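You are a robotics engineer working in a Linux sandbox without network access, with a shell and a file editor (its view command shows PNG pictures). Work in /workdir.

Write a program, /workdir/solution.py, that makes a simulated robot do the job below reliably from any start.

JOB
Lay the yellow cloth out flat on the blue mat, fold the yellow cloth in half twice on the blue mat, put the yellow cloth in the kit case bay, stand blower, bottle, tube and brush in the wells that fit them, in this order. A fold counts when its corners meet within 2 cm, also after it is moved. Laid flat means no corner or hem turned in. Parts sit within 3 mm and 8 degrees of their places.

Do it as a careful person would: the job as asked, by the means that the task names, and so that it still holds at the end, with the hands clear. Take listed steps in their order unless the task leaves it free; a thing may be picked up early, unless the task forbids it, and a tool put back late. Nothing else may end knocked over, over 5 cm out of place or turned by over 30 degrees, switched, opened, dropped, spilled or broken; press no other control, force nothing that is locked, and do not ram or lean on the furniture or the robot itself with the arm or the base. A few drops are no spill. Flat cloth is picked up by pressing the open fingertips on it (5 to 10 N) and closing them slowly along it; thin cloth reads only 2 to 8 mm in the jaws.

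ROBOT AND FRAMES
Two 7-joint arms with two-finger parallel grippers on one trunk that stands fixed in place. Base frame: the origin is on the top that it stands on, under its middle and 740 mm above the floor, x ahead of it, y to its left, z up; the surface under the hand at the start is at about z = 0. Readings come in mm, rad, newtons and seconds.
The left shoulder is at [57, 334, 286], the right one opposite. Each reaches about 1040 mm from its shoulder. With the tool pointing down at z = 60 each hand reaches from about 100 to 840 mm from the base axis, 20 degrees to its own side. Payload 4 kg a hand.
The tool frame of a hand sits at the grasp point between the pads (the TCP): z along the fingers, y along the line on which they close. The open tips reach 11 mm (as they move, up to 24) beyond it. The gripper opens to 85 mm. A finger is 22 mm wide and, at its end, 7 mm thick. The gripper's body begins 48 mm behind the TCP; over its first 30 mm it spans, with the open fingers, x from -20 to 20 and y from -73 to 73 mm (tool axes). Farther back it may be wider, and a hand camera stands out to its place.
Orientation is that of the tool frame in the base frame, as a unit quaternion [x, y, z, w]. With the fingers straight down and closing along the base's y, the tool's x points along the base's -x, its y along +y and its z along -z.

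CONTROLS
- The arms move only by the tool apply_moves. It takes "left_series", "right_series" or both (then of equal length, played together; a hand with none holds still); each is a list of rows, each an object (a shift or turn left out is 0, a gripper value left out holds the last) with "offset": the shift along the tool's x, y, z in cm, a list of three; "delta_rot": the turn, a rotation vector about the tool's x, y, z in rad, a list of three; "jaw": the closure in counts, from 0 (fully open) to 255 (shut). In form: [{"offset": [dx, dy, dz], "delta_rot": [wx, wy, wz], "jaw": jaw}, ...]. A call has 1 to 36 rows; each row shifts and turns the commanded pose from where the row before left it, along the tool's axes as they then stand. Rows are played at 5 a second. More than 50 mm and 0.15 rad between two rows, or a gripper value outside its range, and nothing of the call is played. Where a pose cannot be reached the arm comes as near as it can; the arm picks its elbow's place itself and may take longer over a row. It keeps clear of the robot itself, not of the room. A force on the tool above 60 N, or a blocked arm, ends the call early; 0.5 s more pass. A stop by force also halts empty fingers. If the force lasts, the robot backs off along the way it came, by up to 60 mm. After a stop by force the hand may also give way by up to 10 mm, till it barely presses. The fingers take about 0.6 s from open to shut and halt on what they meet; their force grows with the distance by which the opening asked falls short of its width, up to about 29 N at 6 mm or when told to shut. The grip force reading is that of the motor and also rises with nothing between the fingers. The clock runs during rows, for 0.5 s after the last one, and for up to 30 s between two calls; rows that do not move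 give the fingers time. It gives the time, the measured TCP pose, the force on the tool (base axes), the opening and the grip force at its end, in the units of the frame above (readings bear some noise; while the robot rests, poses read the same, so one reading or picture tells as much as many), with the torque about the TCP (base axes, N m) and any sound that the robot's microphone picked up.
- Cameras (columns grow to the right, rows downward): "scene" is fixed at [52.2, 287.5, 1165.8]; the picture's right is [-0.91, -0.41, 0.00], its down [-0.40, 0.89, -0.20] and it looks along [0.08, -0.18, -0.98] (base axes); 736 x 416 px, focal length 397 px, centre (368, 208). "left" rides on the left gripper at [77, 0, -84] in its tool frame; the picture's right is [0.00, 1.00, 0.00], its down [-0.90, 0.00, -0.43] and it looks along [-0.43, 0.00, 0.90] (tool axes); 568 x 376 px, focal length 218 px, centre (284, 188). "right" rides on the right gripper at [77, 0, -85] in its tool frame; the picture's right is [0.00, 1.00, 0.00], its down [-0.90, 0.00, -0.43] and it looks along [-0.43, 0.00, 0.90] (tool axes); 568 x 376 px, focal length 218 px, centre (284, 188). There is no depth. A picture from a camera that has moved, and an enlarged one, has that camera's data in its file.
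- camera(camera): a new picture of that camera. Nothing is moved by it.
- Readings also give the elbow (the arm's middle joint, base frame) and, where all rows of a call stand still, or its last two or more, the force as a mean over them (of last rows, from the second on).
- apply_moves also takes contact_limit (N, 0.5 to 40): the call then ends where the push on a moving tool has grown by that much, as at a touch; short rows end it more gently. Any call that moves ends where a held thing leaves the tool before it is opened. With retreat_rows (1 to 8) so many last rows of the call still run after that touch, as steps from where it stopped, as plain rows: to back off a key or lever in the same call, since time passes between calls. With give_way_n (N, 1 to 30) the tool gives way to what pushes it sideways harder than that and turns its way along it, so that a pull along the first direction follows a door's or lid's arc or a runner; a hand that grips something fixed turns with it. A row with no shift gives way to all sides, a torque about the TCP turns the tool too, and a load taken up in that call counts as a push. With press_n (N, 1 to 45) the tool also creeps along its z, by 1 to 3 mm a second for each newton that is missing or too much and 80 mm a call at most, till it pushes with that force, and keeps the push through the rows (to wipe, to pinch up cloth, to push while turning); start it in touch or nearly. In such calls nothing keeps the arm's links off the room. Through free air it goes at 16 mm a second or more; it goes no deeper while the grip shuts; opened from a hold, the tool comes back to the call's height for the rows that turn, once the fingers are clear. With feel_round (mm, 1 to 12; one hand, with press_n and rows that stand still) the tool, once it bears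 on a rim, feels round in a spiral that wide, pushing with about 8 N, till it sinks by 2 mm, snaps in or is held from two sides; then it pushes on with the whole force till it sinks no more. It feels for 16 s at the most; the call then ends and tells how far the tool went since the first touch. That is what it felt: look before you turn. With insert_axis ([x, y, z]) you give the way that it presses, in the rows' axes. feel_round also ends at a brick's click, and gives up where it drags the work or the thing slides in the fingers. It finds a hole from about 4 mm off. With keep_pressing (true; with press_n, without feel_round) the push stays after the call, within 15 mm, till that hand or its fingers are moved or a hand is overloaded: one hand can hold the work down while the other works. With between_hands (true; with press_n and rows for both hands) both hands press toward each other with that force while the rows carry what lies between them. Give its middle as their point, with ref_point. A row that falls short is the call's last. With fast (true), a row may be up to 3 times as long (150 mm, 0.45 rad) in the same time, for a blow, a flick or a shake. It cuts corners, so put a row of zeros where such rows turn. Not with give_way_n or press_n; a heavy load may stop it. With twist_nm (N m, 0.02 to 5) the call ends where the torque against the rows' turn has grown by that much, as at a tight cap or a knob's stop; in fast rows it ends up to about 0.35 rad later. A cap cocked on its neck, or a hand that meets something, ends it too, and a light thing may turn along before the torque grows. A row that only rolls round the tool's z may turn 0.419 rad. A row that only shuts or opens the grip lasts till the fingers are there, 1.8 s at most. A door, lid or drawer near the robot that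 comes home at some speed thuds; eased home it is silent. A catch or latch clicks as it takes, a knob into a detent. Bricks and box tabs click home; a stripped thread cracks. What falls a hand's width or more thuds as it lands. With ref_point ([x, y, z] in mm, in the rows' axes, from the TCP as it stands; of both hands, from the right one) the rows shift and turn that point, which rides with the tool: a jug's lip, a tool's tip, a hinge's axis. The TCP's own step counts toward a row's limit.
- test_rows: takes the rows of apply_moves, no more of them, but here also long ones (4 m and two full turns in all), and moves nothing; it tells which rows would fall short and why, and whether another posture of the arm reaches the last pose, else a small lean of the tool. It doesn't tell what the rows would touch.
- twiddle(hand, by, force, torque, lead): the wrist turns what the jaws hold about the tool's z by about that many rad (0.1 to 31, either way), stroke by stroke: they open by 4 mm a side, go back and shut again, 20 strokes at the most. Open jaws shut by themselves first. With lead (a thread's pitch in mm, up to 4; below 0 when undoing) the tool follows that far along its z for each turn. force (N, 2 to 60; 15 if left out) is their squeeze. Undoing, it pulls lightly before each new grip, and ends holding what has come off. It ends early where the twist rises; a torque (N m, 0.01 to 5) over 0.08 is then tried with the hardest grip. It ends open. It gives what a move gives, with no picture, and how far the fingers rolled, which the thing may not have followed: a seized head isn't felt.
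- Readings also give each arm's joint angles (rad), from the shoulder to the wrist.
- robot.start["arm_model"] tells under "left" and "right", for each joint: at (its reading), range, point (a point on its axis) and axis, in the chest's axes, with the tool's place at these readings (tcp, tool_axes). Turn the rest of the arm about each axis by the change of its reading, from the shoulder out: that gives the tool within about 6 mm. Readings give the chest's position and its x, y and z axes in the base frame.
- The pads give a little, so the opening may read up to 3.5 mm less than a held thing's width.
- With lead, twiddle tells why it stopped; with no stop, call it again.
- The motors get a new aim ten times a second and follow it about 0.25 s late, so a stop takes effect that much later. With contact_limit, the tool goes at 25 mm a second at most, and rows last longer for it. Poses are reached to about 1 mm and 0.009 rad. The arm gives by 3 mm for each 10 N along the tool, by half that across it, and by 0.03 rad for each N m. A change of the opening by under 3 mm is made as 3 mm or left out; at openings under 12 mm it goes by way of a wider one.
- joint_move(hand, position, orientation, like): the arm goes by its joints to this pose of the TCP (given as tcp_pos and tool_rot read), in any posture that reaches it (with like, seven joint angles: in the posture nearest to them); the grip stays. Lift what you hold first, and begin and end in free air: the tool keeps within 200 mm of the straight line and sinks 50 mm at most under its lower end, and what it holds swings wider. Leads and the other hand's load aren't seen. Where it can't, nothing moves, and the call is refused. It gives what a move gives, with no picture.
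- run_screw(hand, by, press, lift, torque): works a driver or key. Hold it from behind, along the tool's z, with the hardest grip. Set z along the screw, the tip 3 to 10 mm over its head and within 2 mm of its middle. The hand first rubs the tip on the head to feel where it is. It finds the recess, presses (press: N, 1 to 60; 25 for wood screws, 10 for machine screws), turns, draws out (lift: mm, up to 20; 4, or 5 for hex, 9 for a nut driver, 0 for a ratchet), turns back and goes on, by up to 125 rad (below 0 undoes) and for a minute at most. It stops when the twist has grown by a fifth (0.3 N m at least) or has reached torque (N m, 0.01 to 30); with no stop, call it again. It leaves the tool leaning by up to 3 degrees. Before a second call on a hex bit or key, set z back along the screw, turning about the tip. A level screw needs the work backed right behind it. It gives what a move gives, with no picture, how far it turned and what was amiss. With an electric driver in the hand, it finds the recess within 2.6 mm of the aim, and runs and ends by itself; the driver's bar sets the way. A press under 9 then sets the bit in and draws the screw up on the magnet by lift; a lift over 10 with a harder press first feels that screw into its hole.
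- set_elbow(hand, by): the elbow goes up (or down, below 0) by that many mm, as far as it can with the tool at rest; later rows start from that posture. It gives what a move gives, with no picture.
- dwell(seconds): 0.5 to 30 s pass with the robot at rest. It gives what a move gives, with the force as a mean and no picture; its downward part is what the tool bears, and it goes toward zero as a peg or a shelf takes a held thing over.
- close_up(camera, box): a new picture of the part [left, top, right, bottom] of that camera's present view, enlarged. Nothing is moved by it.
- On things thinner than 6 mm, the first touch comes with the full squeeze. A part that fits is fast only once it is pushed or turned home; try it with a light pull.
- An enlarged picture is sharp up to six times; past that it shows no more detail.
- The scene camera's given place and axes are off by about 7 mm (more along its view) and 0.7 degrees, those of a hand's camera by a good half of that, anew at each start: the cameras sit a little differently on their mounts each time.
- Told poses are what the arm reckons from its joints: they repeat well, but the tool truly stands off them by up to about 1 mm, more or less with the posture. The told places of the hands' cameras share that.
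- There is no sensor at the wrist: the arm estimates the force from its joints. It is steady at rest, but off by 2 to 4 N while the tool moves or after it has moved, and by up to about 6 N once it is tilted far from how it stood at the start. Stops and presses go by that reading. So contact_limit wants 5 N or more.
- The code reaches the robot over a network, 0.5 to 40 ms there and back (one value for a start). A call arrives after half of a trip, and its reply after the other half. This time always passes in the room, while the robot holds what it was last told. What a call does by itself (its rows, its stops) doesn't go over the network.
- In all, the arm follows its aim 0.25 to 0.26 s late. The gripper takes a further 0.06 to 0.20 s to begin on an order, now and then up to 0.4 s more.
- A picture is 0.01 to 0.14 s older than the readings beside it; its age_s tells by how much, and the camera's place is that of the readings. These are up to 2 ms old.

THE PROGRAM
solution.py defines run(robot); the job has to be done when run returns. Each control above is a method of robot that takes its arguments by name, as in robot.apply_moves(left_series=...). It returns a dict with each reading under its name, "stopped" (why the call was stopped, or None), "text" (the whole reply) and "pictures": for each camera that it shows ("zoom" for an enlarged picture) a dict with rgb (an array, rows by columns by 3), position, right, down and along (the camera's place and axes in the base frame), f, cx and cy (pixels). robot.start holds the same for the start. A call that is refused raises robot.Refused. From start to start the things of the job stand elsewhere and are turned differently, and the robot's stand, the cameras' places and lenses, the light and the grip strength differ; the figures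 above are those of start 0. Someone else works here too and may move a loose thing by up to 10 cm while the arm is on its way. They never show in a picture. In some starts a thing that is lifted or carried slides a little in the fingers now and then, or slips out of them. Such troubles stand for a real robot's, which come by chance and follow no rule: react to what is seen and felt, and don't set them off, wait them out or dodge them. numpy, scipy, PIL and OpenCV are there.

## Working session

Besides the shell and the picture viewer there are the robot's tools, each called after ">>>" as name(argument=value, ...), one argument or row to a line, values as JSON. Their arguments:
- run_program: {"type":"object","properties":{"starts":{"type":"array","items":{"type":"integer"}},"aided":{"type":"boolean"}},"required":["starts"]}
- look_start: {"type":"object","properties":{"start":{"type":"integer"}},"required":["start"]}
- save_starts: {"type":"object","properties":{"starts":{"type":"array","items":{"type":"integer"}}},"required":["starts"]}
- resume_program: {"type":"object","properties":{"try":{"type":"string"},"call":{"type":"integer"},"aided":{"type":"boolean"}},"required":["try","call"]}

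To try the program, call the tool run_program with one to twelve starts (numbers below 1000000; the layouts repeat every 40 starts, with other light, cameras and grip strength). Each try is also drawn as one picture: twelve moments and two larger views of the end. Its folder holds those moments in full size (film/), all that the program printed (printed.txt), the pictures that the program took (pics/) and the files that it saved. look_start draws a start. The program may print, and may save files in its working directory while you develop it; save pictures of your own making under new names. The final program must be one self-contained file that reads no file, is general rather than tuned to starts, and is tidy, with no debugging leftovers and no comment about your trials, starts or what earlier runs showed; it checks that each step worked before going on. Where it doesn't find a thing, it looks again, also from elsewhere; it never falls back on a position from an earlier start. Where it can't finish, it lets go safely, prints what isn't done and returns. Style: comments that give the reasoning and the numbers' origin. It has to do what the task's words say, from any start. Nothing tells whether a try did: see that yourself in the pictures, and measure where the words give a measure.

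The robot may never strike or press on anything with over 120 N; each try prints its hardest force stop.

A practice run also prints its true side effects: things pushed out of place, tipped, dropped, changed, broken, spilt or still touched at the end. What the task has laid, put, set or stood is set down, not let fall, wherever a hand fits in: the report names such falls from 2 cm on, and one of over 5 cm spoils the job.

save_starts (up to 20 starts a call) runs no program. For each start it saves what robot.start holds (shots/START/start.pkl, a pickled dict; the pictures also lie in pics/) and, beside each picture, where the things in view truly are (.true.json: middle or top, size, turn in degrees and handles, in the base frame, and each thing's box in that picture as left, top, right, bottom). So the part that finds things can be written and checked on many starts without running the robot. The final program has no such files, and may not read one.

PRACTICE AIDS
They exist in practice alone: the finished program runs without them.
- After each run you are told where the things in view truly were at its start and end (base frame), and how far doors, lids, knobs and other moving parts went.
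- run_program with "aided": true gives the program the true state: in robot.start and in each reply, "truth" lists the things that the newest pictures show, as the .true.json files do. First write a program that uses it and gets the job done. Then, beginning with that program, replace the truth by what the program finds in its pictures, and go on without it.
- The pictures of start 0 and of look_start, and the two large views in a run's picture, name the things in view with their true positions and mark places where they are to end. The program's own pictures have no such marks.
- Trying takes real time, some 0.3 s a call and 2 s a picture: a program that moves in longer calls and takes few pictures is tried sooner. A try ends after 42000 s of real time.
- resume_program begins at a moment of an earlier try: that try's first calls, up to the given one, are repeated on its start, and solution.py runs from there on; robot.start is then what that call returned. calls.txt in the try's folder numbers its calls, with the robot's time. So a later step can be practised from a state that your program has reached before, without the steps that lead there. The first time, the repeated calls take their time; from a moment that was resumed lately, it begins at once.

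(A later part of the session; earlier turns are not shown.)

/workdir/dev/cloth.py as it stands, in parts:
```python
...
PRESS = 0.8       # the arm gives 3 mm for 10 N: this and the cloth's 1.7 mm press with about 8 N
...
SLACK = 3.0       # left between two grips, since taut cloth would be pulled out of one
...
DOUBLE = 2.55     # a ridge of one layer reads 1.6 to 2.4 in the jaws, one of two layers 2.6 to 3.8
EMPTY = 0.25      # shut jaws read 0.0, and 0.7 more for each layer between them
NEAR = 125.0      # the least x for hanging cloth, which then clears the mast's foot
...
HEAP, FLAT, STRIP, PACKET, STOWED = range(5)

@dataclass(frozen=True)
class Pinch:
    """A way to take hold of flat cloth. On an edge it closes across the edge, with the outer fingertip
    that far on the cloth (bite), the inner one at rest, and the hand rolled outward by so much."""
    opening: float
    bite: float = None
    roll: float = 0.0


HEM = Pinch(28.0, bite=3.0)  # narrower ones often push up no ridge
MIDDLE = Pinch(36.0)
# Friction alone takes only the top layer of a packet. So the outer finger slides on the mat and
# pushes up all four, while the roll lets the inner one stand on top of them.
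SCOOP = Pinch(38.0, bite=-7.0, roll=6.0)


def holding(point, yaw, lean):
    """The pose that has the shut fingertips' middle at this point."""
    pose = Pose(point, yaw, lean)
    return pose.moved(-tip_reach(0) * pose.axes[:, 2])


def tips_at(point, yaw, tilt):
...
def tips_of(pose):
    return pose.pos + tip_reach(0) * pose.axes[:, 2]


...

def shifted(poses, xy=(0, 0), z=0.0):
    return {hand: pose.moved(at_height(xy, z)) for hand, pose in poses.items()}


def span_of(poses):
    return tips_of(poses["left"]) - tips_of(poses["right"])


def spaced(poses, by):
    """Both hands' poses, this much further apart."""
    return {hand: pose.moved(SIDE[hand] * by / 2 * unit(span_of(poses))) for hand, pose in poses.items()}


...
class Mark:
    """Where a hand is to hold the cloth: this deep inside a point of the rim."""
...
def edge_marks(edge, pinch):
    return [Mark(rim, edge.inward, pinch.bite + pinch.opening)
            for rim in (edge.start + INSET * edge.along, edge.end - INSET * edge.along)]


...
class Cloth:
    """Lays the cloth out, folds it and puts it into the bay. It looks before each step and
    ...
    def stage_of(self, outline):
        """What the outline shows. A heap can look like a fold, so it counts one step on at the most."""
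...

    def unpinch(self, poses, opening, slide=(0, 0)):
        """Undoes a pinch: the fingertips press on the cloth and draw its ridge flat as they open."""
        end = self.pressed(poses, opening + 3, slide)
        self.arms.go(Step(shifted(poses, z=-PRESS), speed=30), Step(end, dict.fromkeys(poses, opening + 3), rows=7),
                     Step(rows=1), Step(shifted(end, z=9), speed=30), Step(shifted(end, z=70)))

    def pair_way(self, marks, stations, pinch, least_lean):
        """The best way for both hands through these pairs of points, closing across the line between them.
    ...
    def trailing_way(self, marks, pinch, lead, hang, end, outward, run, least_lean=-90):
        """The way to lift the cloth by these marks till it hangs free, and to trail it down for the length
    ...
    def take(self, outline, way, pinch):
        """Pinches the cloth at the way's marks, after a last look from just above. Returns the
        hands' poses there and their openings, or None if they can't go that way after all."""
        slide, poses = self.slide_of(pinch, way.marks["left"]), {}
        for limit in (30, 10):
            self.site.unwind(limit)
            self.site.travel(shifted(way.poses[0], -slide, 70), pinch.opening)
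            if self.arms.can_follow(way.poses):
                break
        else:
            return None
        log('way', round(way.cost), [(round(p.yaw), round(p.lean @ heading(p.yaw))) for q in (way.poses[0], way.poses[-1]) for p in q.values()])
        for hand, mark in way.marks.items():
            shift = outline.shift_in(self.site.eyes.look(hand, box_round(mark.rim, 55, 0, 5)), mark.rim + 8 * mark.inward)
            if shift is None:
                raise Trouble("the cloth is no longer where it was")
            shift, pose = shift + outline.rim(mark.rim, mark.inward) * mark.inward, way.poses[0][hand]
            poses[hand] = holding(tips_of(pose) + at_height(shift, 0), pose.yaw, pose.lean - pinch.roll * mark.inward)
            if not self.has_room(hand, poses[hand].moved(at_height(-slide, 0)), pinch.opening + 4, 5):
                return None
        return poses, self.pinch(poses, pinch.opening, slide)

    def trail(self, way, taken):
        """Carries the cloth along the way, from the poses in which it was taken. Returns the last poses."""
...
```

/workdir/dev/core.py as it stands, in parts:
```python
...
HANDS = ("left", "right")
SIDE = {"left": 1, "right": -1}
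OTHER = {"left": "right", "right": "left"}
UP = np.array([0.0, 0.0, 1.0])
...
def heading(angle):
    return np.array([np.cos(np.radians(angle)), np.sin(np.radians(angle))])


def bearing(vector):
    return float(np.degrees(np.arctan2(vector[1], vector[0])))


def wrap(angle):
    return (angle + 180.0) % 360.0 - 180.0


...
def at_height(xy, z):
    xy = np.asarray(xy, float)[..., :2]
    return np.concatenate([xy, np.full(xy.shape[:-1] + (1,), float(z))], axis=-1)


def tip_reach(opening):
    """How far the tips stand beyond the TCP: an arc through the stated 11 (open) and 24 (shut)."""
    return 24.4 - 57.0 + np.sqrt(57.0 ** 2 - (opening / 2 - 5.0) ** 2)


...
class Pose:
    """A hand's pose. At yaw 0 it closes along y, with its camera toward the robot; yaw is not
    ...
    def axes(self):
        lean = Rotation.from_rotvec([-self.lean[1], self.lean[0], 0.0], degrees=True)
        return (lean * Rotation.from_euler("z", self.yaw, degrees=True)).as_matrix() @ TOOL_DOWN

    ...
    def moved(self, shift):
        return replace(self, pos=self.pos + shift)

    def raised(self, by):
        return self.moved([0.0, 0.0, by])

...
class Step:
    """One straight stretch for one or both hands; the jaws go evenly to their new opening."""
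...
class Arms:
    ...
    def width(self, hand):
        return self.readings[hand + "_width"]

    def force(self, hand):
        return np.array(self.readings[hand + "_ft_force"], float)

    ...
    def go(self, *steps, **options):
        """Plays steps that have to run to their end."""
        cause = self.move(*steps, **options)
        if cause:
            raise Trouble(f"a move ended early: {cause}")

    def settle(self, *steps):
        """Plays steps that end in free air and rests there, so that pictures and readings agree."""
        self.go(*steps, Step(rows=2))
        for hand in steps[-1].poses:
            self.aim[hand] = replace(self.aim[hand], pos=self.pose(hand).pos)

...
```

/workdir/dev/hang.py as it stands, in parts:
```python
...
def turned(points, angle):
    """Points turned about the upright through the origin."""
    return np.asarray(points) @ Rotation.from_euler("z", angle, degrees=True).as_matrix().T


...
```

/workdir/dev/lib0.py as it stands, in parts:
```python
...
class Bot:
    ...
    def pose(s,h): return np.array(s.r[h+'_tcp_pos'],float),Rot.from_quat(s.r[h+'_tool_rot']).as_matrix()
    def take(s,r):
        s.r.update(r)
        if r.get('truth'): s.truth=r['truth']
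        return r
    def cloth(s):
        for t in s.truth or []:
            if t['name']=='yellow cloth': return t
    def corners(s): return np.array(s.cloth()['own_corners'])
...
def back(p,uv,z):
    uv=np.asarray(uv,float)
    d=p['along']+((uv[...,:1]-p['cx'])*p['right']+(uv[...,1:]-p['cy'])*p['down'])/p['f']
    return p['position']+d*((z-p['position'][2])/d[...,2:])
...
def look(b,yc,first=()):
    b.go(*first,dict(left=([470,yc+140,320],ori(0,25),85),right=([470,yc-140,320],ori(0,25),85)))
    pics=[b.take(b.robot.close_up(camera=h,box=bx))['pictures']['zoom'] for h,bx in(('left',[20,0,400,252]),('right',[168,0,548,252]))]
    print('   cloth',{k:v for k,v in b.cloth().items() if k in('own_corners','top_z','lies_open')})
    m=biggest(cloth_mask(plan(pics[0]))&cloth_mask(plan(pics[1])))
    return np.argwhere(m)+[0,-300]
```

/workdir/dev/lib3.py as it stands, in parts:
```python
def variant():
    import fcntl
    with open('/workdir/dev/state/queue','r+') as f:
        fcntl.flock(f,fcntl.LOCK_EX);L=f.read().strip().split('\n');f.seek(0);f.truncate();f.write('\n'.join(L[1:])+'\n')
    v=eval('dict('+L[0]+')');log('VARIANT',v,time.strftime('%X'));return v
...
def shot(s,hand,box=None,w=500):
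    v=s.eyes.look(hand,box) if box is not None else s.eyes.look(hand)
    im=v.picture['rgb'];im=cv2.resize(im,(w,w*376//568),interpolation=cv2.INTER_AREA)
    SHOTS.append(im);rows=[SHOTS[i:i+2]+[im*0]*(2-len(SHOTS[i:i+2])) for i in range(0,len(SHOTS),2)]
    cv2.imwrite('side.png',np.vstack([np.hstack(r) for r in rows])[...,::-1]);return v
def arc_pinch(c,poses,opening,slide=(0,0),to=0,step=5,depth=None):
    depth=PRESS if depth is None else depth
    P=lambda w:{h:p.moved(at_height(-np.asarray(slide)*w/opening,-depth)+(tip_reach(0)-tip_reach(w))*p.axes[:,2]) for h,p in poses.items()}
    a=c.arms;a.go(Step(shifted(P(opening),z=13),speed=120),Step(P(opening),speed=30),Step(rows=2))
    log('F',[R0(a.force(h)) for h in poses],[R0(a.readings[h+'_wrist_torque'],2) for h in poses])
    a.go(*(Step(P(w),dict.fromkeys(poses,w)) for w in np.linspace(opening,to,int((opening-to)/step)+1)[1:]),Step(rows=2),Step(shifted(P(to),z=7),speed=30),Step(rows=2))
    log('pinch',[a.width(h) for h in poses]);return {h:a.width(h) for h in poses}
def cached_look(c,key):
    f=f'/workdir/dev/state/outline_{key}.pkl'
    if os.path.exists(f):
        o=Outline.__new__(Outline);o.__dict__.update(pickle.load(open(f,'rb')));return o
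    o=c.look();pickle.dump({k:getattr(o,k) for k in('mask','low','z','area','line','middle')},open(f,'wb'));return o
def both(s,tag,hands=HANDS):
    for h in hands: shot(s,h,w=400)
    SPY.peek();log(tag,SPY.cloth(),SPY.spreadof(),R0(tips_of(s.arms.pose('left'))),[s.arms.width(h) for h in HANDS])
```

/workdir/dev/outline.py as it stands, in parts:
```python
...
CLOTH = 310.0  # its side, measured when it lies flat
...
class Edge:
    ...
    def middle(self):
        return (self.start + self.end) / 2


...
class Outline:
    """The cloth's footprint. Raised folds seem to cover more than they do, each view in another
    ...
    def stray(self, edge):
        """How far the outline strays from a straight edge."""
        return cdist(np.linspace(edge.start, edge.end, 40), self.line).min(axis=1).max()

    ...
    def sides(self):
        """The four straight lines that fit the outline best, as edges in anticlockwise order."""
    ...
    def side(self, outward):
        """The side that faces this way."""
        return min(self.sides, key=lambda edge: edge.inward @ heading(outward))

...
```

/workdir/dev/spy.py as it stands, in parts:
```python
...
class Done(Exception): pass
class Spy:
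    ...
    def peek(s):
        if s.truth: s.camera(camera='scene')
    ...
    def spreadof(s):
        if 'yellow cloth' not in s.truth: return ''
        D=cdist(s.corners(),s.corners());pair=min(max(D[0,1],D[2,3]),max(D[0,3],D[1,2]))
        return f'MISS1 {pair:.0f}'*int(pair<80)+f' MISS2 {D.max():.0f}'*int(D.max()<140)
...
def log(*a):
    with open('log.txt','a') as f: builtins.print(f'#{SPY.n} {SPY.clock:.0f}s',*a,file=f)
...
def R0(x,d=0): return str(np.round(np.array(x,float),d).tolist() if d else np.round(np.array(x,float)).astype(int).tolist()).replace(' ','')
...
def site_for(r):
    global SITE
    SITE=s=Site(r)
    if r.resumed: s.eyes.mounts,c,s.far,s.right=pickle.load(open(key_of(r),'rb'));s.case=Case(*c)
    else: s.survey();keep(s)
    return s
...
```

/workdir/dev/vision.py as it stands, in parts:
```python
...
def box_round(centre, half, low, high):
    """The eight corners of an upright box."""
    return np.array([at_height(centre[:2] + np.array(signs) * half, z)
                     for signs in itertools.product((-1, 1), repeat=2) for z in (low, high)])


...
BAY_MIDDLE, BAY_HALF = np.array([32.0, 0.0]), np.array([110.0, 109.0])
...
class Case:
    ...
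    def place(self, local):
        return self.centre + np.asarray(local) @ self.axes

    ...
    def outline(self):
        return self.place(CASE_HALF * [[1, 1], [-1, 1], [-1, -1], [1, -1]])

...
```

```bash
cd /workdir
cat > dev/e20.py <<'E'
def tfold(c,o,V):
    s,a=c.site,c.arms
    pinch=Pinch(V['w'],bite=V.get('bite',4),roll=V.get('roll',0));depth=pinch.bite+pinch.opening
    edge=o.side(0);marks=edge_marks(edge,pinch);pts=np.array([m.point for m in marks]);start=pts.mean(0);swing=wrap(-bearing(-edge.inward))
    E=s.far-45;L=CLOTH-depth;y=c.middle[1]
    st=lambda x,z,share=1:np.array([x,start[1]+share*(y-start[1]),z])+turned(pts-start,share*swing)
    down=[st(start[0]-.45*L,L+25,0),st(E+25,L+25),st(E+5,L-3),st(E-55,L-45),st(E-175,L-150)]
    R=CLOTH/2-depth-4
    arc=[st(E-CLOTH/2+R*np.cos(t),R*np.sin(t)) for t in np.radians([70,45,22])]+[st(E-depth-2,10),st(E-depth,0)]
    way=c.pair_way(marks,[pts,st(start[0]-12,80,0)]+down+arc,pinch,-90)
    poses,widths=c.take(o,way,pinch);both(s,'pinched',())
    more=np.linalg.norm(span_of(poses))-np.linalg.norm(span_of(way.poses[0]))-SLACK
    path=[spaced(p,more) for p in way.poses[1:]]
    a.go(*(Step(p,speed=150) for p in path[:3]),Step(rows=5));both(s,'hang',())
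    a.settle(*(Step(p,speed=110) for p in path[3:6]));both(s,'half')
    low,high=np.array([E-85,y-125]),np.array([s.far+5,y+125]);box=box_round((low+high)/2,(high-low)/2,0,5)
    lower=Outline([s.eyes.look(h,box) for h in HANDS],low,high);e=lower.side(0)
    log('lower',R0(e.start),R0(e.end),round(lower.stray(e),1))
    span=np.linalg.norm(span_of(path[-1]));mid=e.middle+depth*e.inward
    fix={h:at_height(mid+SIDE[h]*span/2*e.along-tips_of(path[-1][h])[:2],0) for h in HANDS}
    rest=[{h:p[h].moved(min(1,(i+1)/3)*fix[h]) for h in HANDS} for i,p in enumerate(path[6:])]
    a.go(*(Step(p,speed=90) for p in rest[:-1]));both(s,'landed',())
    c.unpinch(shifted(rest[-1],z=V.get('z',1.8)),pinch.opening,(pinch.opening/2+1.5)*e.inward);a.go(Step(jaws=dict.fromkeys(HANDS,30),rows=2));both(s,'end')
@guarded
def run(r):
    V=variant();s=site_for(r);c=Cloth(s);o=cached_look(c,'strip11');tfold(c,o,V)
E
printf 'w=34\n' > dev/state/queue; ./mk core vision survey outline hang cloth parts spy lib3 e20
```

```text
(no output)
```

>>> resume_program(
  try="020_start11",
  call=294,
  aided=true,
)

```text
start 11: the program ran to its end; ended at 441 s after 26 calls; force stops 0; side effects: none; picture: runs/031_start11/film.png
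truly, at the start (base frame, mm): yellow cloth middle [256.0, -31.0, 16.0], its own corners [[302.0, -169.0, 1.0], [236.0, -82.0, 2.0], [288.0, 77.0, 1.0], [283.0, -52.0, 34.0]], 25% lying open; blue mat top [235.0, -40.0, 0.0], turned 90.0 degrees; kit case bay top [377.0, 260.0, 4.0], turned 90.0 degrees; air blower middle [179.0, -324.0, 58.0], turned -146.0 degrees; lens fluid bottle middle [153.0, -167.0, 40.0], turned 176.0 degrees; swab tube middle [273.0, -245.0, 40.0], turned -76.0 degrees; lens brush middle [294.0, -288.0, 37.0], turned 58.0 degrees; kit case middle [345.0, 260.0, 14.0], turned 90.0 degrees
truly, at the end (base frame, mm): yellow cloth middle [426.0, -106.0, 10.0], its own corners [[394.0, -118.0, 7.0], [467.0, -159.0, 2.0], [493.0, 19.0, 8.0], [475.0, -20.0, 1.0]], 29% lying open; blue mat top [235.0, -40.0, 0.0], turned 90.0 degrees; kit case bay top [377.0, 260.0, 4.0], turned 90.0 degrees; air blower middle [176.0, -381.0, 58.0], turned -146.0 degrees; lens fluid bottle middle [399.0, -365.0, 40.0], turned -93.0 degrees; swab tube middle [256.0, -364.0, 40.0], turned -46.0 degrees; lens brush middle [335.0, -378.0, 37.0], turned 58.0 degrees; kit case middle [345.0, 260.0, 14.0], turned 90.0 degrees
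ok 441s stages  troubles 0
```

```bash
cd /workdir; ./sv 200 20
```

```text
#4 413s VARIANT {w: 34} 03:03:58
#7 420s way 30 [(270, -5), (-270, -5), (270, -5), (-270, -5)]
#8 420s shift [0,0] 0.99
#9 420s shift [0,3] 0.98
#10 424s pinch [1.9, 1.9]
#11 424s pinched [[517,-16,1],[209,-11,2],[214,2,1],[488,-19,2]] top 18 open 0.48 MISS1 29 [478,-22,7] [1.9, 1.9]
#13 430s hang [[543,-120,157],[520,-135,1],[521,16,20],[521,6,290]] top 309 open 0.1  [513,2,298] [1.9, 1.9]
#17 433s half [[384,-111,6],[462,-154,7],[496,19,8],[320,6,116]] top 135 open 0.39  [312,2,124] [1.9, 1.9]
#19 433s lower [504,-184] [491,17] 11.5
#21 437s landed [[388,-116,5],[461,-158,1],[494,20,8],[461,-25,1]] top 44 open 0.29  [453,-29,9] [1.9, 1.9]
#26 441s end [[394,-118,7],[467,-159,2],[493,19,8],[475,-20,1]] top 42 open 0.29  [473,-28,69] [30.1, 30.4]
```

View /workdir/pics/a.png

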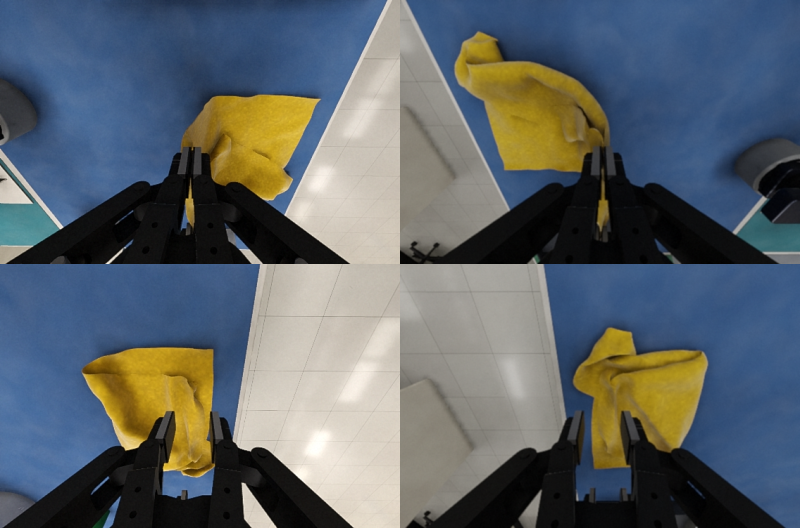

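```bash
cd /workdir; python3 - <<'E'
s=open('dev/e20.py').read()
s=s.replace("""    c.unpinch(shifted(rest[-1],z=V.get('z',1.8)),pinch.opening,(pinch.opening/2+1.5)*e.inward);a.go(Step(jaws=dict.fromkeys(HANDS,30),rows=2));both(s,'end')
""","""    letgo(c,rest[-1],-e.inward,3.5);both(s,'end')
def letgo(c,poses,out,z):
    c.arms.go(Step(shifted(poses,z=z),speed=30),Step(shifted(poses,19*out,z),dict.fromkeys(HANDS,40),rows=5),Step(rows=2),Step(shifted(poses,19*out,70),speed=100),Step(rows=2))
def stow2(c,outline):
    s=c.site;case,edge,depth=s.case,outline.side(0),SCOOP.bite+SCOOP.opening
    way=c.trailing_way(edge_marks(edge,SCOOP),SCOOP,bearing(-edge.inward),CLOTH/2-depth+12,case.place(BAY_MIDDLE+[CLOTH/4-depth,0]),case.turn,135)
    poses,widths=c.take(outline,way,SCOOP);both(s,'scooped',())
    end=c.trail(way,poses);letgo(c,end,heading(case.turn),1.5);both(s,'stowed')
""")
s=s.replace("tfold(c,o,V)\n","tfold(c,o,V)\n    c.stage=STRIP;o=c.look();log('STAGE',c.stage_of(o));stow2(c,o)\n") if 0 else s
s=s.rstrip()+"\n    c.stage=STRIP;o=c.look();log('STAGE',c.stage_of(o));stow2(c,o)\n"
open('dev/e20.py','w').write(s)
E
printf 'w=38,bite=-7,roll=4\n' > dev/state/queue; ./mk core vision survey outline hang cloth parts spy lib3 e20
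```

```text
(no output)
```

>>> resume_program(
  try="020_start11",
  call=294,
  aided=true,
)

```text
start 11: the program ran to its end; ended at 476 s after 51 calls; force stops 0; side effects: none; picture: runs/032_start11/film.png
truly, at the start (base frame, mm): yellow cloth middle [256.0, -31.0, 16.0], its own corners [[302.0, -169.0, 1.0], [236.0, -82.0, 2.0], [288.0, 77.0, 1.0], [283.0, -52.0, 34.0]], 25% lying open; blue mat top [235.0, -40.0, 0.0], turned 90.0 degrees; kit case bay top [377.0, 260.0, 4.0], turned 90.0 degrees; air blower middle [179.0, -324.0, 58.0], turned -146.0 degrees; lens fluid bottle middle [153.0, -167.0, 40.0], turned 176.0 degrees; swab tube middle [273.0, -245.0, 40.0], turned -76.0 degrees; lens brush middle [294.0, -288.0, 37.0], turned 58.0 degrees; kit case middle [345.0, 260.0, 14.0], turned 90.0 degrees
truly, at the end (base frame, mm): yellow cloth middle [349.0, 230.0, 16.0], its own corners [[340.0, 268.0, 18.0], [411.0, 228.0, 21.0], [307.0, 301.0, 14.0], [288.0, 191.0, 25.0]], 23% lying open; kit case bay top [377.0, 260.0, 4.0], turned 90.0 degrees; air blower middle [176.0, -381.0, 58.0], turned -146.0 degrees; lens fluid bottle middle [399.0, -365.0, 40.0], turned -93.0 degrees; swab tube middle [256.0, -364.0, 40.0], turned -46.0 degrees; lens brush middle [335.0, -378.0, 37.0], turned 58.0 degrees; kit case middle [345.0, 260.0, 14.0], turned 90.0 degrees; brown shipping box left lid wing middle [421.0, 641.0, 2.0], turned to 0.0 degrees (shut 90.0, open 0.0); brown shipping box lid middle [315.0, 644.0, 2.0], turned to 0.0 degrees (shut 90.0, open 0.0); brown shipping box left back ear middle [431.0, 751.0, 2.0], turned to 0.0 degrees (shut 90.0, open 0.0); brown shipping box back wall middle [315.0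, 750.0, 2.0], turned to -0.0 degrees (shut 90.0, open 0.0)
truly, parts that move: brown shipping box lid flap turns from 90 (shut) to 0 (open) degrees: 0 at the start, 0 to 0 on the way, 0 at the end; brown shipping box lid turns from 90 (shut) to 0 (open) degrees: 0 at the start, 0 to 0 on the way, 0 at the end; brown shipping box right lid wing turns from 90 (shut) to 0 (open) degrees: 0 at the start, 0 to 0 on the way, 0 at the end; brown shipping box left lid wing turns from 90 (shut) to 0 (open) degrees: 0 at the start, 0 to 0 on the way, 0 at the end; brown shipping box back wall turns from 90 (shut) to 0 (open) degrees: -0 at the start, -0 to -0 on the way, -0 at the end; brown shipping box left back ear turns from 90 (shut) to 0 (open) degrees: 0 at the start, 0 to 0 on the way, 0 at the end
ok 476s stages  troubles 0
```

```bash
cd /workdir; ./sv 200 30
```

```text
#4 413s VARIANT {w: 38, bite: -7, roll: 4} 03:10:06
#7 420s way 30 [(270, -5), (-270, -5), (270, -5), (-270, -5)]
#8 420s shift [0,0] 0.99
#9 420s shift [0,3] 0.99
#10 425s pinch [1.6, 2.9]
#11 425s pinched [[504,-16,1],[204,-11,3],[203,-6,1],[487,-21,7]] top 19 open 0.47 MISS1 19 [486,-22,7] [1.6, 2.9]
#13 430s hang [[551,-79,186],[487,-92,1],[518,17,13],[512,3,305]] top 317 open 0.09  [512,1,305] [1.6, 2.9]
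#17 434s half [[341,-52,20],[480,-92,1],[513,15,4],[312,4,130]] top 143 open 0.37  [312,2,130] [1.6, 2.9]
#19 434s lower [514,-185] [509,15] 23.7
#21 437s landed [[400,-75,35],[490,-99,1],[509,19,7],[478,-27,10]] top 40 open 0.28  [477,-29,10] [1.6, 2.9]
#25 441s end [[401,-69,31],[501,-111,1],[507,22,7],[504,-25,5]] top 36 open 0.3  [498,-29,71] [39.7, 40.3]
#37 453s sides [[165,133],[179,202]] 16.4 135 0.295 False
#37 453s STAGE 0
#40 460s way 7 [(280, 0), (-80, 0), (270, 0), (-90, 0)]
#41 460s shift [0,-1] 0.99
#42 460s shift [1,-3] 0.98
#43 464s pinch [0.0, 1.9]
#44 464s scooped [[388,-79,31],[490,-113,1],[481,16,3],[487,-30,9]] top 36 open 0.28  MISS2 136 [479,-1,6] [0.0, 1.9]
#46 470s hanging [0.0, 1.9] 
#51 476s stowed [[340,268,18],[411,228,21],[307,301,14],[288,191,25]] top 42 open 0.23  MISS2 129 [443,345,75] [40.3, 40.0]
```

View /workdir/pics/a.png

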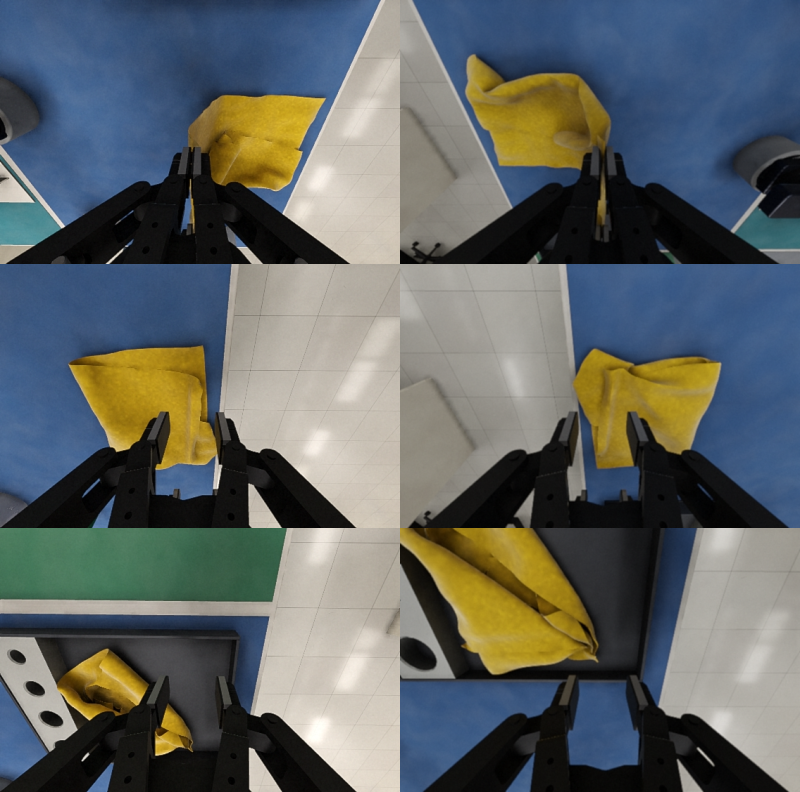

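```bash
cd /workdir; cat > dev/e21.py <<'E'
def rel(s,tag):
    SPY.peek();t=tips_of(s.arms.pose('left'));C=SPY.corners()-t
    log(tag,R0(C),SPY.spreadof(),[s.arms.width(h) for h in HANDS],R0([s.arms.force(h)[1] for h in HANDS],1))
@guarded
def run(r):
    V=variant();s=site_for(r);c=Cloth(s);a=s.arms;o=cached_look(c,'strip11')
    pinch=Pinch(V['w']);c.pinch=lambda p,w,sl=(0,0):arc_pinch(c,p,w,sl,depth=V.get('depth'))
    across=bearing(max(o.sides,key=lambda e:e.length).inward);sides=[o.side(across),o.side(across+180)]
    lead=min(bearing(sides[0].middle-sides[1].middle)+np.array([90,-90]),key=lambda x:abs(wrap(x)))
    marks=[Mark(e.middle,e.inward,V.get('inset',17)) for e in sides]
    way=c.trailing_way(marks,pinch,lead,CLOTH/2+20-V['w']/2,c.middle+100*heading(0),0,230,0)
    P,widths=c.take(o,way,pinch);rel(s,'pinched')
    at=lambda dx,z,more:spaced(shifted(P,(dx,0),z),more)
    L=CLOTH/2-V['w']/2
    a.go(Step(at(0,L+45,0),speed=100),Step(rows=5));rel(s,'hang0');shot(s,'left',box_round(tips_of(a.aim['left']),50,20,170),w=400)
    for more in (3,7):
        a.go(Step(at(0,L+45,more),speed=20),Step(rows=4));rel(s,f'hang{more}')
    shot(s,'left',box_round(tips_of(a.aim['left']),50,20,170),w=400)
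    for k,(m,drag) in enumerate(V['lays']):
        x=-70
        a.go(Step(at(x,L+45,m),speed=100),Step(at(x,L+10,m),speed=100),Step(rows=3))
        a.go(Step(at(x+20+drag/2,L-20,m),speed=80),Step(at(x+L-20+drag,18,m),speed=100),Step(at(x+L+drag,3,m),speed=60),Step(rows=2));rel(s,f'laid {m} {drag}');shot(s,'left',w=400)
        if k<len(V['lays'])-1: a.go(Step(at(x+L/2,L+45,m),speed=120))
E
printf 'w=60,inset=13,depth=1.5,lays=[(3,15),(3,60)]\n' > dev/state/queue; ./mk core vision survey outline hang cloth parts spy lib3 e21
```

```text
(no output)
```

>>> resume_program(
  try="020_start11",
  call=294,
  aided=true,
)

```text
start 11: the program ran to its end; ended at 455 s after 29 calls; force stops 0; side effects: oc cloth is still touched; picture: runs/033_start11/film.png
truly, at the start (base frame, mm): yellow cloth middle [256.0, -31.0, 16.0], its own corners [[302.0, -169.0, 1.0], [236.0, -82.0, 2.0], [288.0, 77.0, 1.0], [283.0, -52.0, 34.0]], 25% lying open; blue mat top [235.0, -40.0, 0.0], turned 90.0 degrees; kit case bay top [377.0, 260.0, 4.0], turned 90.0 degrees; air blower middle [179.0, -324.0, 58.0], turned -146.0 degrees; lens fluid bottle middle [153.0, -167.0, 40.0], turned 176.0 degrees; swab tube middle [273.0, -245.0, 40.0], turned -76.0 degrees; lens brush middle [294.0, -288.0, 37.0], turned 58.0 degrees; kit case middle [345.0, 260.0, 14.0], turned 90.0 degrees
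truly, at the end (base frame, mm): yellow cloth middle [417.0, -82.0, 5.0], its own corners [[331.0, -9.0, 1.0], [343.0, -22.0, 4.0], [341.0, -12.0, 2.0], [363.0, 1.0, 7.0]], 24% lying open; blue mat top [235.0, -40.0, 0.0], turned 90.0 degrees; kit case bay top [377.0, 260.0, 4.0], turned 90.0 degrees; kit case middle [345.0, 260.0, 14.0], turned 90.0 degrees
ok 455s stages  troubles 0
```

```bash
cd /workdir; ./sv 200 30
```

```text
#4 413s VARIANT {w: 60, inset: 13, depth: 1.5, lays: [(3, 15), (3, 60)]} 03:18:57
#7 420s way 20 [(272, 0), (-268, -5), (270, 0), (-270, -5)]
#8 420s shift [0,0] 0.99
#9 420s shift [-1,4] 0.99
#10 423s F [[-2,1,9], [0,-2,9]] [[0.07,-0.31,-0.02], [-0.08,-0.01,0.09]]
#11 434s pinch [2.9, 2.9]
#12 434s pinched [[134,12,-4],[-129,4,-3],[-130,8,-4],[129,12,-4]] MISS1 5 [2.9, 2.9] [-1.1,-0.1]
#14 437s hang0 [[-8,11,-146],[-14,1,-130],[-16,7,-129],[-12,12,-128]] MISS1 18 MISS2 20 [2.9, 2.9] [-0.5,0.0]
#17 439s hang3 [[3,9,-146],[-11,0,-131],[-12,6,-129],[-4,13,-128]] MISS1 20 MISS2 23 [2.9, 2.9] [-3.0,1.4]
#19 440s hang7 [[-2,11,-146],[-11,0,-131],[-11,7,-129],[-2,15,-128]] MISS1 18 MISS2 21 [2.9, 2.9] [-5.4,4.7]
#23 446s laid 3 15 [[-141,8,-3],[-128,-2,1],[-131,6,-2],[-106,19,3]] MISS1 29 MISS2 37 [2.9, 2.9] [-4.8,4.7]
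#28 455s laid 3 60 [[-140,6,-3],[-128,-7,0],[-130,3,-2],[-108,16,3]] MISS1 26 MISS2 34 [2.9, 2.9] [-5.9,3.3]
```

View /workdir/pics/a.png

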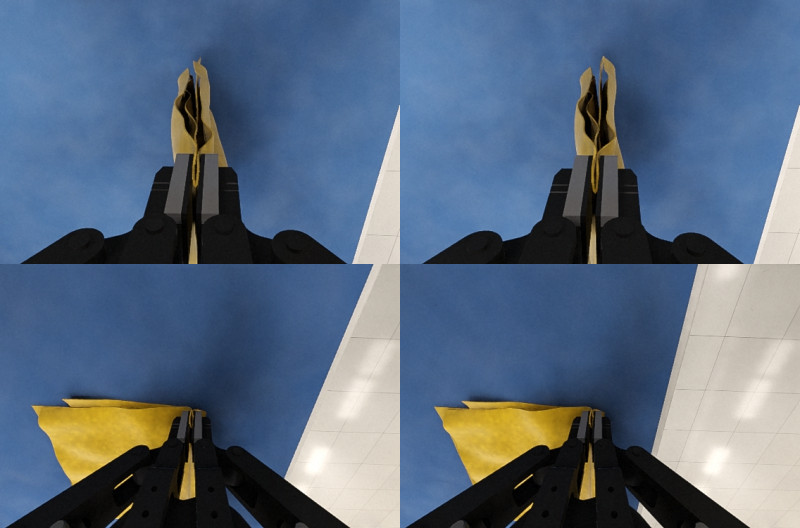

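```bash
cd /workdir
python3 - <<'E'
s=open('dev/lib3.py').read()
s=s.replace("at_height(-np.asarray(slide)*w/opening,-depth)","at_height(-np.asarray(slide)*w/opening,-(depth[h] if isinstance(depth,dict) else depth))")
s=s.replace("for h in poses],[R0(a.readings[h+'_wrist_torque'],2) for h in poses])","for h in poses],[R0(a.readings[h+'_wrist_torque'],2) for h in poses],'z',R0([(a.pose(h).pos+tip_reach(opening)*a.pose(h).axes[:,2]-tips_of(poses[h]))[2] for h in poses],2),'lean',[R0(a.pose(h).lean-poses[h].lean,2) for h in poses])")
open('dev/lib3.py','w').write(s)
E
cat > dev/e21.py <<'E'
def rel(s,tag):
    SPY.peek();t=tips_of(s.arms.pose('left'));C=SPY.corners()-t
    log(tag,R0(C),SPY.spreadof(),[s.arms.width(h) for h in HANDS],R0([s.arms.force(h)[1] for h in HANDS],1))
@guarded
def run(r):
    V=variant();s=site_for(r);c=Cloth(s);a=s.arms;o=cached_look(c,'strip11')
    pinch=Pinch(V['w']);c.pinch=lambda p,w,sl=(0,0):arc_pinch(c,p,w,sl,depth=V.get('depth'))
    across=bearing(max(o.sides,key=lambda e:e.length).inward);sides=[o.side(across),o.side(across+180)]
    lead=min(bearing(sides[0].middle-sides[1].middle)+np.array([90,-90]),key=lambda x:abs(wrap(x)))
    marks=[Mark(e.middle,e.inward,V.get('inset',17)) for e in sides]
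    way=c.trailing_way(marks,pinch,lead,CLOTH/2+20-V['w']/2,c.middle+100*heading(0),0,230,0)
    P,widths=c.take(o,way,pinch);rel(s,'pinched')
    at=lambda dx,z,more,lean=0:spaced({h:holding(tips_of(p)+[dx,0,z],p.yaw,p.lean+[lean,0]) for h,p in P.items()},more)
    L=CLOTH/2-V['w']/2
    a.go(Step(at(0,L+45,0),speed=100),Step(rows=5));rel(s,'hang0');shot(s,'left',box_round(tips_of(a.aim['left']),50,20,170),w=400)
    for k,(m,drag,lean) in enumerate(V['lays']):
        x=-100
        a.go(Step(at(x,L+45,m),speed=100),Step(at(x,L+15,m),speed=100),Step(rows=3))
        a.go(Step(at(x+20+drag/2,L-20,m,lean/4),speed=80),Step(at(x+L-20+drag,22,m,lean),speed=100),Step(at(x+L+drag,9,m,lean),speed=60),Step(rows=2));rel(s,f'laid {m} {drag} {lean}');shot(s,'left',w=400)
        if k<len(V['lays'])-1: a.go(Step(at(x+L/2,L+45,m),speed=120))
    E=dict(a.aim);back=lambda d,w:{h:p.moved(-d*p.axes[:,2]+w/2*np.array([-np.cos(np.radians(lean)),0,np.sin(np.radians(lean))])) for h,p in E.items()}
    a.go(Step(back(0,8),dict.fromkeys(HANDS,16),rows=2),Step(rows=2),Step(back(40,8),speed=50),Step(back(80,8)),Step(rows=2));both(s,'free',['left'])
E
printf "w=60,inset=13,depth=dict(left=-1.7,right=0),lays=[(0,30,25),(0,30,42)]\n" > dev/state/queue; ./mk core vision survey outline hang cloth parts spy lib3 e21
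```

```text
(no output)
```

>>> resume_program(
  try="020_start11",
  call=294,
  aided=true,
)

```text
start 11: the program ran to its end; ended at 450 s after 27 calls; force stops 0; side effects: none; picture: runs/034_start11/film.png
truly, at the start (base frame, mm): yellow cloth middle [256.0, -31.0, 16.0], its own corners [[302.0, -169.0, 1.0], [236.0, -82.0, 2.0], [288.0, 77.0, 1.0], [283.0, -52.0, 34.0]], 25% lying open; blue mat top [235.0, -40.0, 0.0], turned 90.0 degrees; kit case bay top [377.0, 260.0, 4.0], turned 90.0 degrees; air blower middle [179.0, -324.0, 58.0], turned -146.0 degrees; lens fluid bottle middle [153.0, -167.0, 40.0], turned 176.0 degrees; swab tube middle [273.0, -245.0, 40.0], turned -76.0 degrees; lens brush middle [294.0, -288.0, 37.0], turned 58.0 degrees; kit case middle [345.0, 260.0, 14.0], turned 90.0 degrees
truly, at the end (base frame, mm): yellow cloth middle [351.0, -82.0, 4.0], its own corners [[254.0, -14.0, 1.0], [279.0, -15.0, 6.0], [280.0, -10.0, 3.0], [294.0, 1.0, 7.0]], 28% lying open; blue mat top [235.0, -40.0, 0.0], turned 90.0 degrees; kit case bay top [377.0, 260.0, 4.0], turned 90.0 degrees; kit case middle [345.0, 260.0, 14.0], turned 90.0 degrees
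ok 450s stages  troubles 0
```

```bash
cd /workdir; ./sv 200 30
```

```text
#4 413s VARIANT {w: 60, inset: 13, depth: {left: -1.7, right: 0}, lays: [(0, 30, 25), (0, 30, 42)]} 03:30:38
#7 420s way 20 [(272, 0), (-268, -5), (270, 0), (-270, -5)]
#8 420s shift [0,0] 0.99
#9 420s shift [0,4] 0.99
#10 422s F [[-2,0,3], [0,-1,4]] [[0.08,-0.37,-0.04], [-0.06,-0.08,0.06]] z [1.88,1.39] lean [[0.08,-0.08], [0.08,-0.03]]
#11 429s pinch [2.9, 3.2]
#12 429s pinched [[147,6,-7],[-132,1,-5],[-132,5,-7],[130,13,-7]] MISS1 18 [2.9, 3.2] [-0.9,-0.9]
#14 432s hang0 [[2,1,-160],[-7,0,-132],[-11,5,-129],[4,16,-127]] MISS1 29 MISS2 36 [2.9, 3.2] [0.2,-0.5]
#18 438s laid 0 30 25 [[-154,4,-8],[-131,3,-4],[-132,8,-7],[-110,19,-2]] MISS1 25 MISS2 47 [2.9, 3.2] [-0.6,-0.4]
#23 447s laid 0 30 42 [[-157,3,-8],[-132,2,-3],[-131,6,-6],[-116,18,-2]] MISS1 26 MISS2 44 [2.9, 2.9] [1.5,-0.2]
#27 450s free [[254,-14,1],[279,-15,6],[280,-10,3],[294,1,7]] top 26 open 0.28 MISS1 26 MISS2 43 [462,-17,71] [15.7, 16.0]
```

View /workdir/pics/a.png

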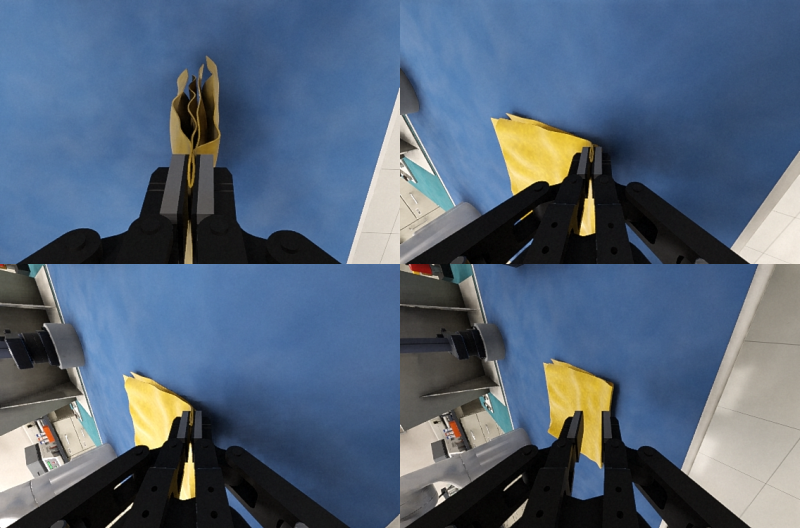

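```bash
cd /workdir
cp dev/cloth.py dev/cloth_v3.py; python3 - <<'E'
s=open('dev/cloth.py').read()
def sub(a,b,new):
    global s
    i=s.index(a);j=s.index(b,i);s=s[:i]+new+s[j:]
sub('@dataclass(frozen=True)\nclass Pinch','def holding','''@dataclass(frozen=True)
class Pinch:
    """A way to take hold of flat cloth. On an edge it closes across the edge, with the outer
    fingertip that far on the cloth (bite) and the inner one at rest."""
    opening: float
    bite: float = None
    layers: int = 1

    @property
    def depth(self):
        return self.bite + self.opening


HEM = Pinch(28.0, bite=3.0)  # narrower ones often push up no ridge
MIDDLE = Pinch(36.0)
# Friction takes only the layer that is touched. So on folded cloth the outer finger starts
# on the mat and scoops: it pushes all the hems before it, which buckles them up together.
SCOOP_TWO = Pinch(46.0, bite=-6.0, layers=2)
SCOOP_FOUR = Pinch(50.0, bite=-6.0, layers=4)


''')
s=s.replace("def shifted(poses","""def scooping(pose, inward, opening, rise):
    \"\"\"The upright pose, opened outward and rolled about its inner pad's lower edge till the outer fingertip's
    back edge is that much lower. That back edge comes to the height at which the shut fingertips were.\"\"\"
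    roll = np.arcsin(min(rise / (opening + TIP_THICK), 0.2))
    edge = tips_of(pose) + (opening + TIP_THICK) * np.sin(roll) * UP
    rolled = Pose(edge + opening / 2 * at_height(-np.cos(roll) * inward, -np.sin(roll)), pose.yaw, pose.lean - np.degrees(roll) * inward)
    return rolled.moved(-tip_reach(opening) * rolled.axes[:, 2])


def shifted(poses""",1)
s=s.replace("Mark(rim, edge.inward, pinch.bite + pinch.opening)","Mark(rim, edge.inward, pinch.depth)")
s=s.replace("    def unpinch(self",'''    def scoop(self, poses, marks, pinch):
        """Scoops up an edge, with one hand after the other: a fingertip that leant would let the lowest
        layer slip under it, so each stands upright while the other one leans away. Returns the openings."""
        waiting = {hand: scooping(pose, marks[hand].inward, pinch.opening, 0).raised(70) for hand, pose in poses.items()}
        for hand in HANDS:
            idle, inward = OTHER[hand], marks[hand].inward
            aside = holding(tips_of(waiting[idle]), poses[idle].yaw, poses[idle].lean + poses[idle].lean - poses[hand].lean
                            if np.linalg.norm(poses[idle].lean - poses[hand].lean) > 99 else poses[idle].lean - poses[hand].lean)
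            upright = holding(at_height(tips_of(poses[hand]), -PRESS), poses[hand].yaw, (0, 0))
            # The inner finger first pins the layers, so that they buckle between the fingers.
            # Then it is eased off them, so that the outer one can't lift off the mat.
            openings = np.linspace(pinch.opening, 0, 12)
            rises = LAYER * pinch.layers + np.interp(openings, (0, pinch.opening - 12, pinch.opening), (1.5, 0.8, -0.1))
            way = [scooping(upright, inward, opening, rise) for opening, rise in zip(openings, rises)]
            waiting[hand] = poses[hand].raised(6)
            self.arms.go(Step({idle: aside}), Step({hand: way[0].raised(13)}, speed=120), Step({hand: way[0]}, speed=30), Step(rows=2),
                         *(Step({hand: pose}, {hand: opening}) for pose, opening in zip(way[1:], openings[1:])),
                         Step(rows=2), Step({hand: upright.raised(7)}, speed=30))
        self.arms.go(Step(waiting), Step(rows=1))
        log('scoop', [self.arms.width(h) for h in poses])
        return {hand: self.arms.width(hand) for hand in poses}

    def unscoop(self, poses, outward, pinch, layers):
        """Opens the outer fingers just above so many layers, and the ridge springs flat behind them."""
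        low, slide = shifted(poses, z=LAYER * layers + 2), pinch.opening / 2 * outward
        self.arms.go(Step(low, speed=30), Step(shifted(low, slide, tip_reach(pinch.opening) - tip_reach(0)), dict.fromkeys(HANDS, pinch.opening), rows=6),
                     Step(rows=2), Step(shifted(poses, slide, 70), speed=100))

    def unpinch(self''',1)
s=s.replace("""            aside = holding(tips_of(waiting[idle]), poses[idle].yaw, poses[idle].lean + poses[idle].lean - poses[hand].lean
                            if np.linalg.norm(poses[idle].lean - poses[hand].lean) > 99 else poses[idle].lean - poses[hand].lean)
""","""            aside = holding(tips_of(waiting[idle]), poses[idle].yaw, poses[idle].lean - poses[hand].lean)
""")
s=s.replace("poses[hand] = holding(tips_of(pose) + at_height(shift, 0), pose.yaw, pose.lean - pinch.roll * mark.inward)","poses[hand] = pose.moved(at_height(shift, 0))")
s=s.replace("        return poses, self.pinch(poses, pinch.opening, slide)","        return poses, self.scoop(poses, way.marks, pinch) if pinch.layers > 1 else self.pinch(poses, pinch.opening, slide)")
s=s.replace("EMPTY = 0.25 ","LAYER, TIP_THICK = 0.67, 7.0\nEMPTY = 0.25 ")
open('dev/cloth.py','w').write(s)
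E
cat > dev/e20.py <<'E'
def tfold(c,o,V):
    s,a=c.site,c.arms
    pinch=SCOOP_TWO;depth=pinch.depth
    edge=o.side(0);marks=edge_marks(edge,pinch);pts=np.array([m.point for m in marks]);start=pts.mean(0);swing=wrap(-bearing(-edge.inward))
    E=s.far-45;L=CLOTH-depth;y=c.middle[1]
    st=lambda x,z,share=1:np.array([x,start[1]+share*(y-start[1]),z])+turned(pts-start,share*swing)
    down=[st(start[0]-.45*L,L+25,0),st(E+10,L+25),st(E-10,L-3),st(E-70,L-45),st(E-185,L-150)]
    R=CLOTH/2-depth-4
    arc=[st(E-CLOTH/2+R*np.cos(t),R*np.sin(t)) for t in np.radians([70,45,22])]+[st(E-depth-2,10),st(E-depth,0)]
    way=c.pair_way(marks,[pts,st(start[0]-12,80,0)]+down+arc,pinch,-90)
    poses,widths=c.take(o,way,pinch);both(s,'pinched',())
    if min(widths.values())<2.4: both(s,'fail');raise Done()
    more=np.linalg.norm(span_of(poses))-np.linalg.norm(span_of(way.poses[0]))-1
    path=[spaced(p,more) for p in way.poses[1:]]
    a.go(*(Step(p,speed=150) for p in path[:3]),Step(rows=5));both(s,'hang',())
    a.settle(*(Step(p,speed=110) for p in path[3:6]));both(s,'half')
    low,high=np.array([E-85,y-125]),np.array([s.far+5,y+125]);box=box_round((low+high)/2,(high-low)/2,0,5)
    lower=Outline([s.eyes.look(h,box) for h in HANDS],low,high);e=lower.side(0)
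    log('lower',R0(e.start),R0(e.end),round(lower.stray(e),1))
    span=np.linalg.norm(span_of(path[-1]));mid=e.middle+(depth-2)*e.inward
    fix={h:at_height(mid+SIDE[h]*span/2*e.along-tips_of(path[-1][h])[:2],0) for h in HANDS}
    rest=[{h:p[h].moved(min(1,(i+1)/3)*fix[h]) for h in HANDS} for i,p in enumerate(path[6:])]
    a.go(*(Step(p,speed=90) for p in rest[:-1]));both(s,'landed',())
    c.unscoop(rest[-1],-e.inward,pinch,4);both(s,'end')
def stow2(c,outline):
    s=c.site;case,edge,depth=s.case,outline.side(0),SCOOP_FOUR.depth
    way=c.trailing_way(edge_marks(edge,SCOOP_FOUR),SCOOP_FOUR,bearing(-edge.inward),CLOTH/2-depth+12,case.place(BAY_MIDDLE+[CLOTH/4-depth,0]),case.turn,135)
    poses,widths=c.take(outline,way,SCOOP_FOUR);both(s,'scooped',())
    end=c.trail(way,poses);c.unscoop(end,heading(case.turn),SCOOP_FOUR,4);both(s,'stowed')
@guarded
def run(r):
    V=variant();s=site_for(r);c=Cloth(s);o=cached_look(c,'strip11');tfold(c,o,V)
    c.stage=STRIP;o=c.look();log('STAGE',c.stage_of(o));stow2(c,o)
E
printf 'w=38\n' > dev/state/queue; ./mk core vision survey outline hang cloth parts spy lib3 e20
```

```text
(no output)
```

>>> resume_program(
  try="020_start11",
  call=294,
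  aided=true,
)

```text
start 11: the program ran to its end; ended at 490 s after 55 calls; force stops 0; side effects: none; picture: runs/035_start11/film.png
truly, at the start (base frame, mm): yellow cloth middle [256.0, -31.0, 16.0], its own corners [[302.0, -169.0, 1.0], [236.0, -82.0, 2.0], [288.0, 77.0, 1.0], [283.0, -52.0, 34.0]], 25% lying open; blue mat top [235.0, -40.0, 0.0], turned 90.0 degrees; kit case bay top [377.0, 260.0, 4.0], turned 90.0 degrees; air blower middle [179.0, -324.0, 58.0], turned -146.0 degrees; lens fluid bottle middle [153.0, -167.0, 40.0], turned 176.0 degrees; swab tube middle [273.0, -245.0, 40.0], turned -76.0 degrees; lens brush middle [294.0, -288.0, 37.0], turned 58.0 degrees; kit case middle [345.0, 260.0, 14.0], turned 90.0 degrees
truly, at the end (base frame, mm): yellow cloth middle [336.0, 196.0, 19.0], its own corners [[377.0, 134.0, 1.0], [428.0, 331.0, 10.0], [397.0, 237.0, 5.0], [311.0, 144.0, 12.0]], 32% lying open; blue mat top [235.0, -40.0, 0.0], turned 90.0 degrees; air blower middle [176.0, -381.0, 58.0], turned -146.0 degrees; lens fluid bottle middle [399.0, -365.0, 40.0], turned -93.0 degrees; swab tube middle [256.0, -364.0, 40.0], turned -46.0 degrees; lens brush middle [335.0, -378.0, 37.0], turned 58.0 degrees; kit case middle [345.0, 260.0, 14.0], turned 90.0 degrees; brown shipping box left lid wing middle [421.0, 641.0, 2.0], turned to 0.0 degrees (shut 90.0, open 0.0); brown shipping box lid middle [315.0, 644.0, 2.0], turned to 0.0 degrees (shut 90.0, open 0.0); brown shipping box right lid wing middle [209.0, 641.0, 2.0], turned to 0.0 degrees (shut 90.0, open 0.0); brown shipping box left back ear middle [431.0, 751.0, 2.0], turned to 0.0 degrees (shut 90.0, open 0.0)
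truly, parts that move: brown shipping box lid flap turns from 90 (shut) to 0 (open) degrees: 0 at the start, 0 to 0 on the way, 0 at the end; brown shipping box lid turns from 90 (shut) to 0 (open) degrees: 0 at the start, 0 to 0 on the way, 0 at the end; brown shipping box right lid wing turns from 90 (shut) to 0 (open) degrees: 0 at the start, 0 to 0 on the way, 0 at the end; brown shipping box left lid wing turns from 90 (shut) to 0 (open) degrees: 0 at the start, 0 to 0 on the way, 0 at the end; brown shipping box left back ear turns from 90 (shut) to 0 (open) degrees: 0 at the start, 0 to 0 on the way, 0 at the end; brown shipping box back wall turns from 90 (shut) to 0 (open) degrees: -0 at the start, -0 to -0 on the way, -0 at the end
ok 490s stages  troubles 0
```

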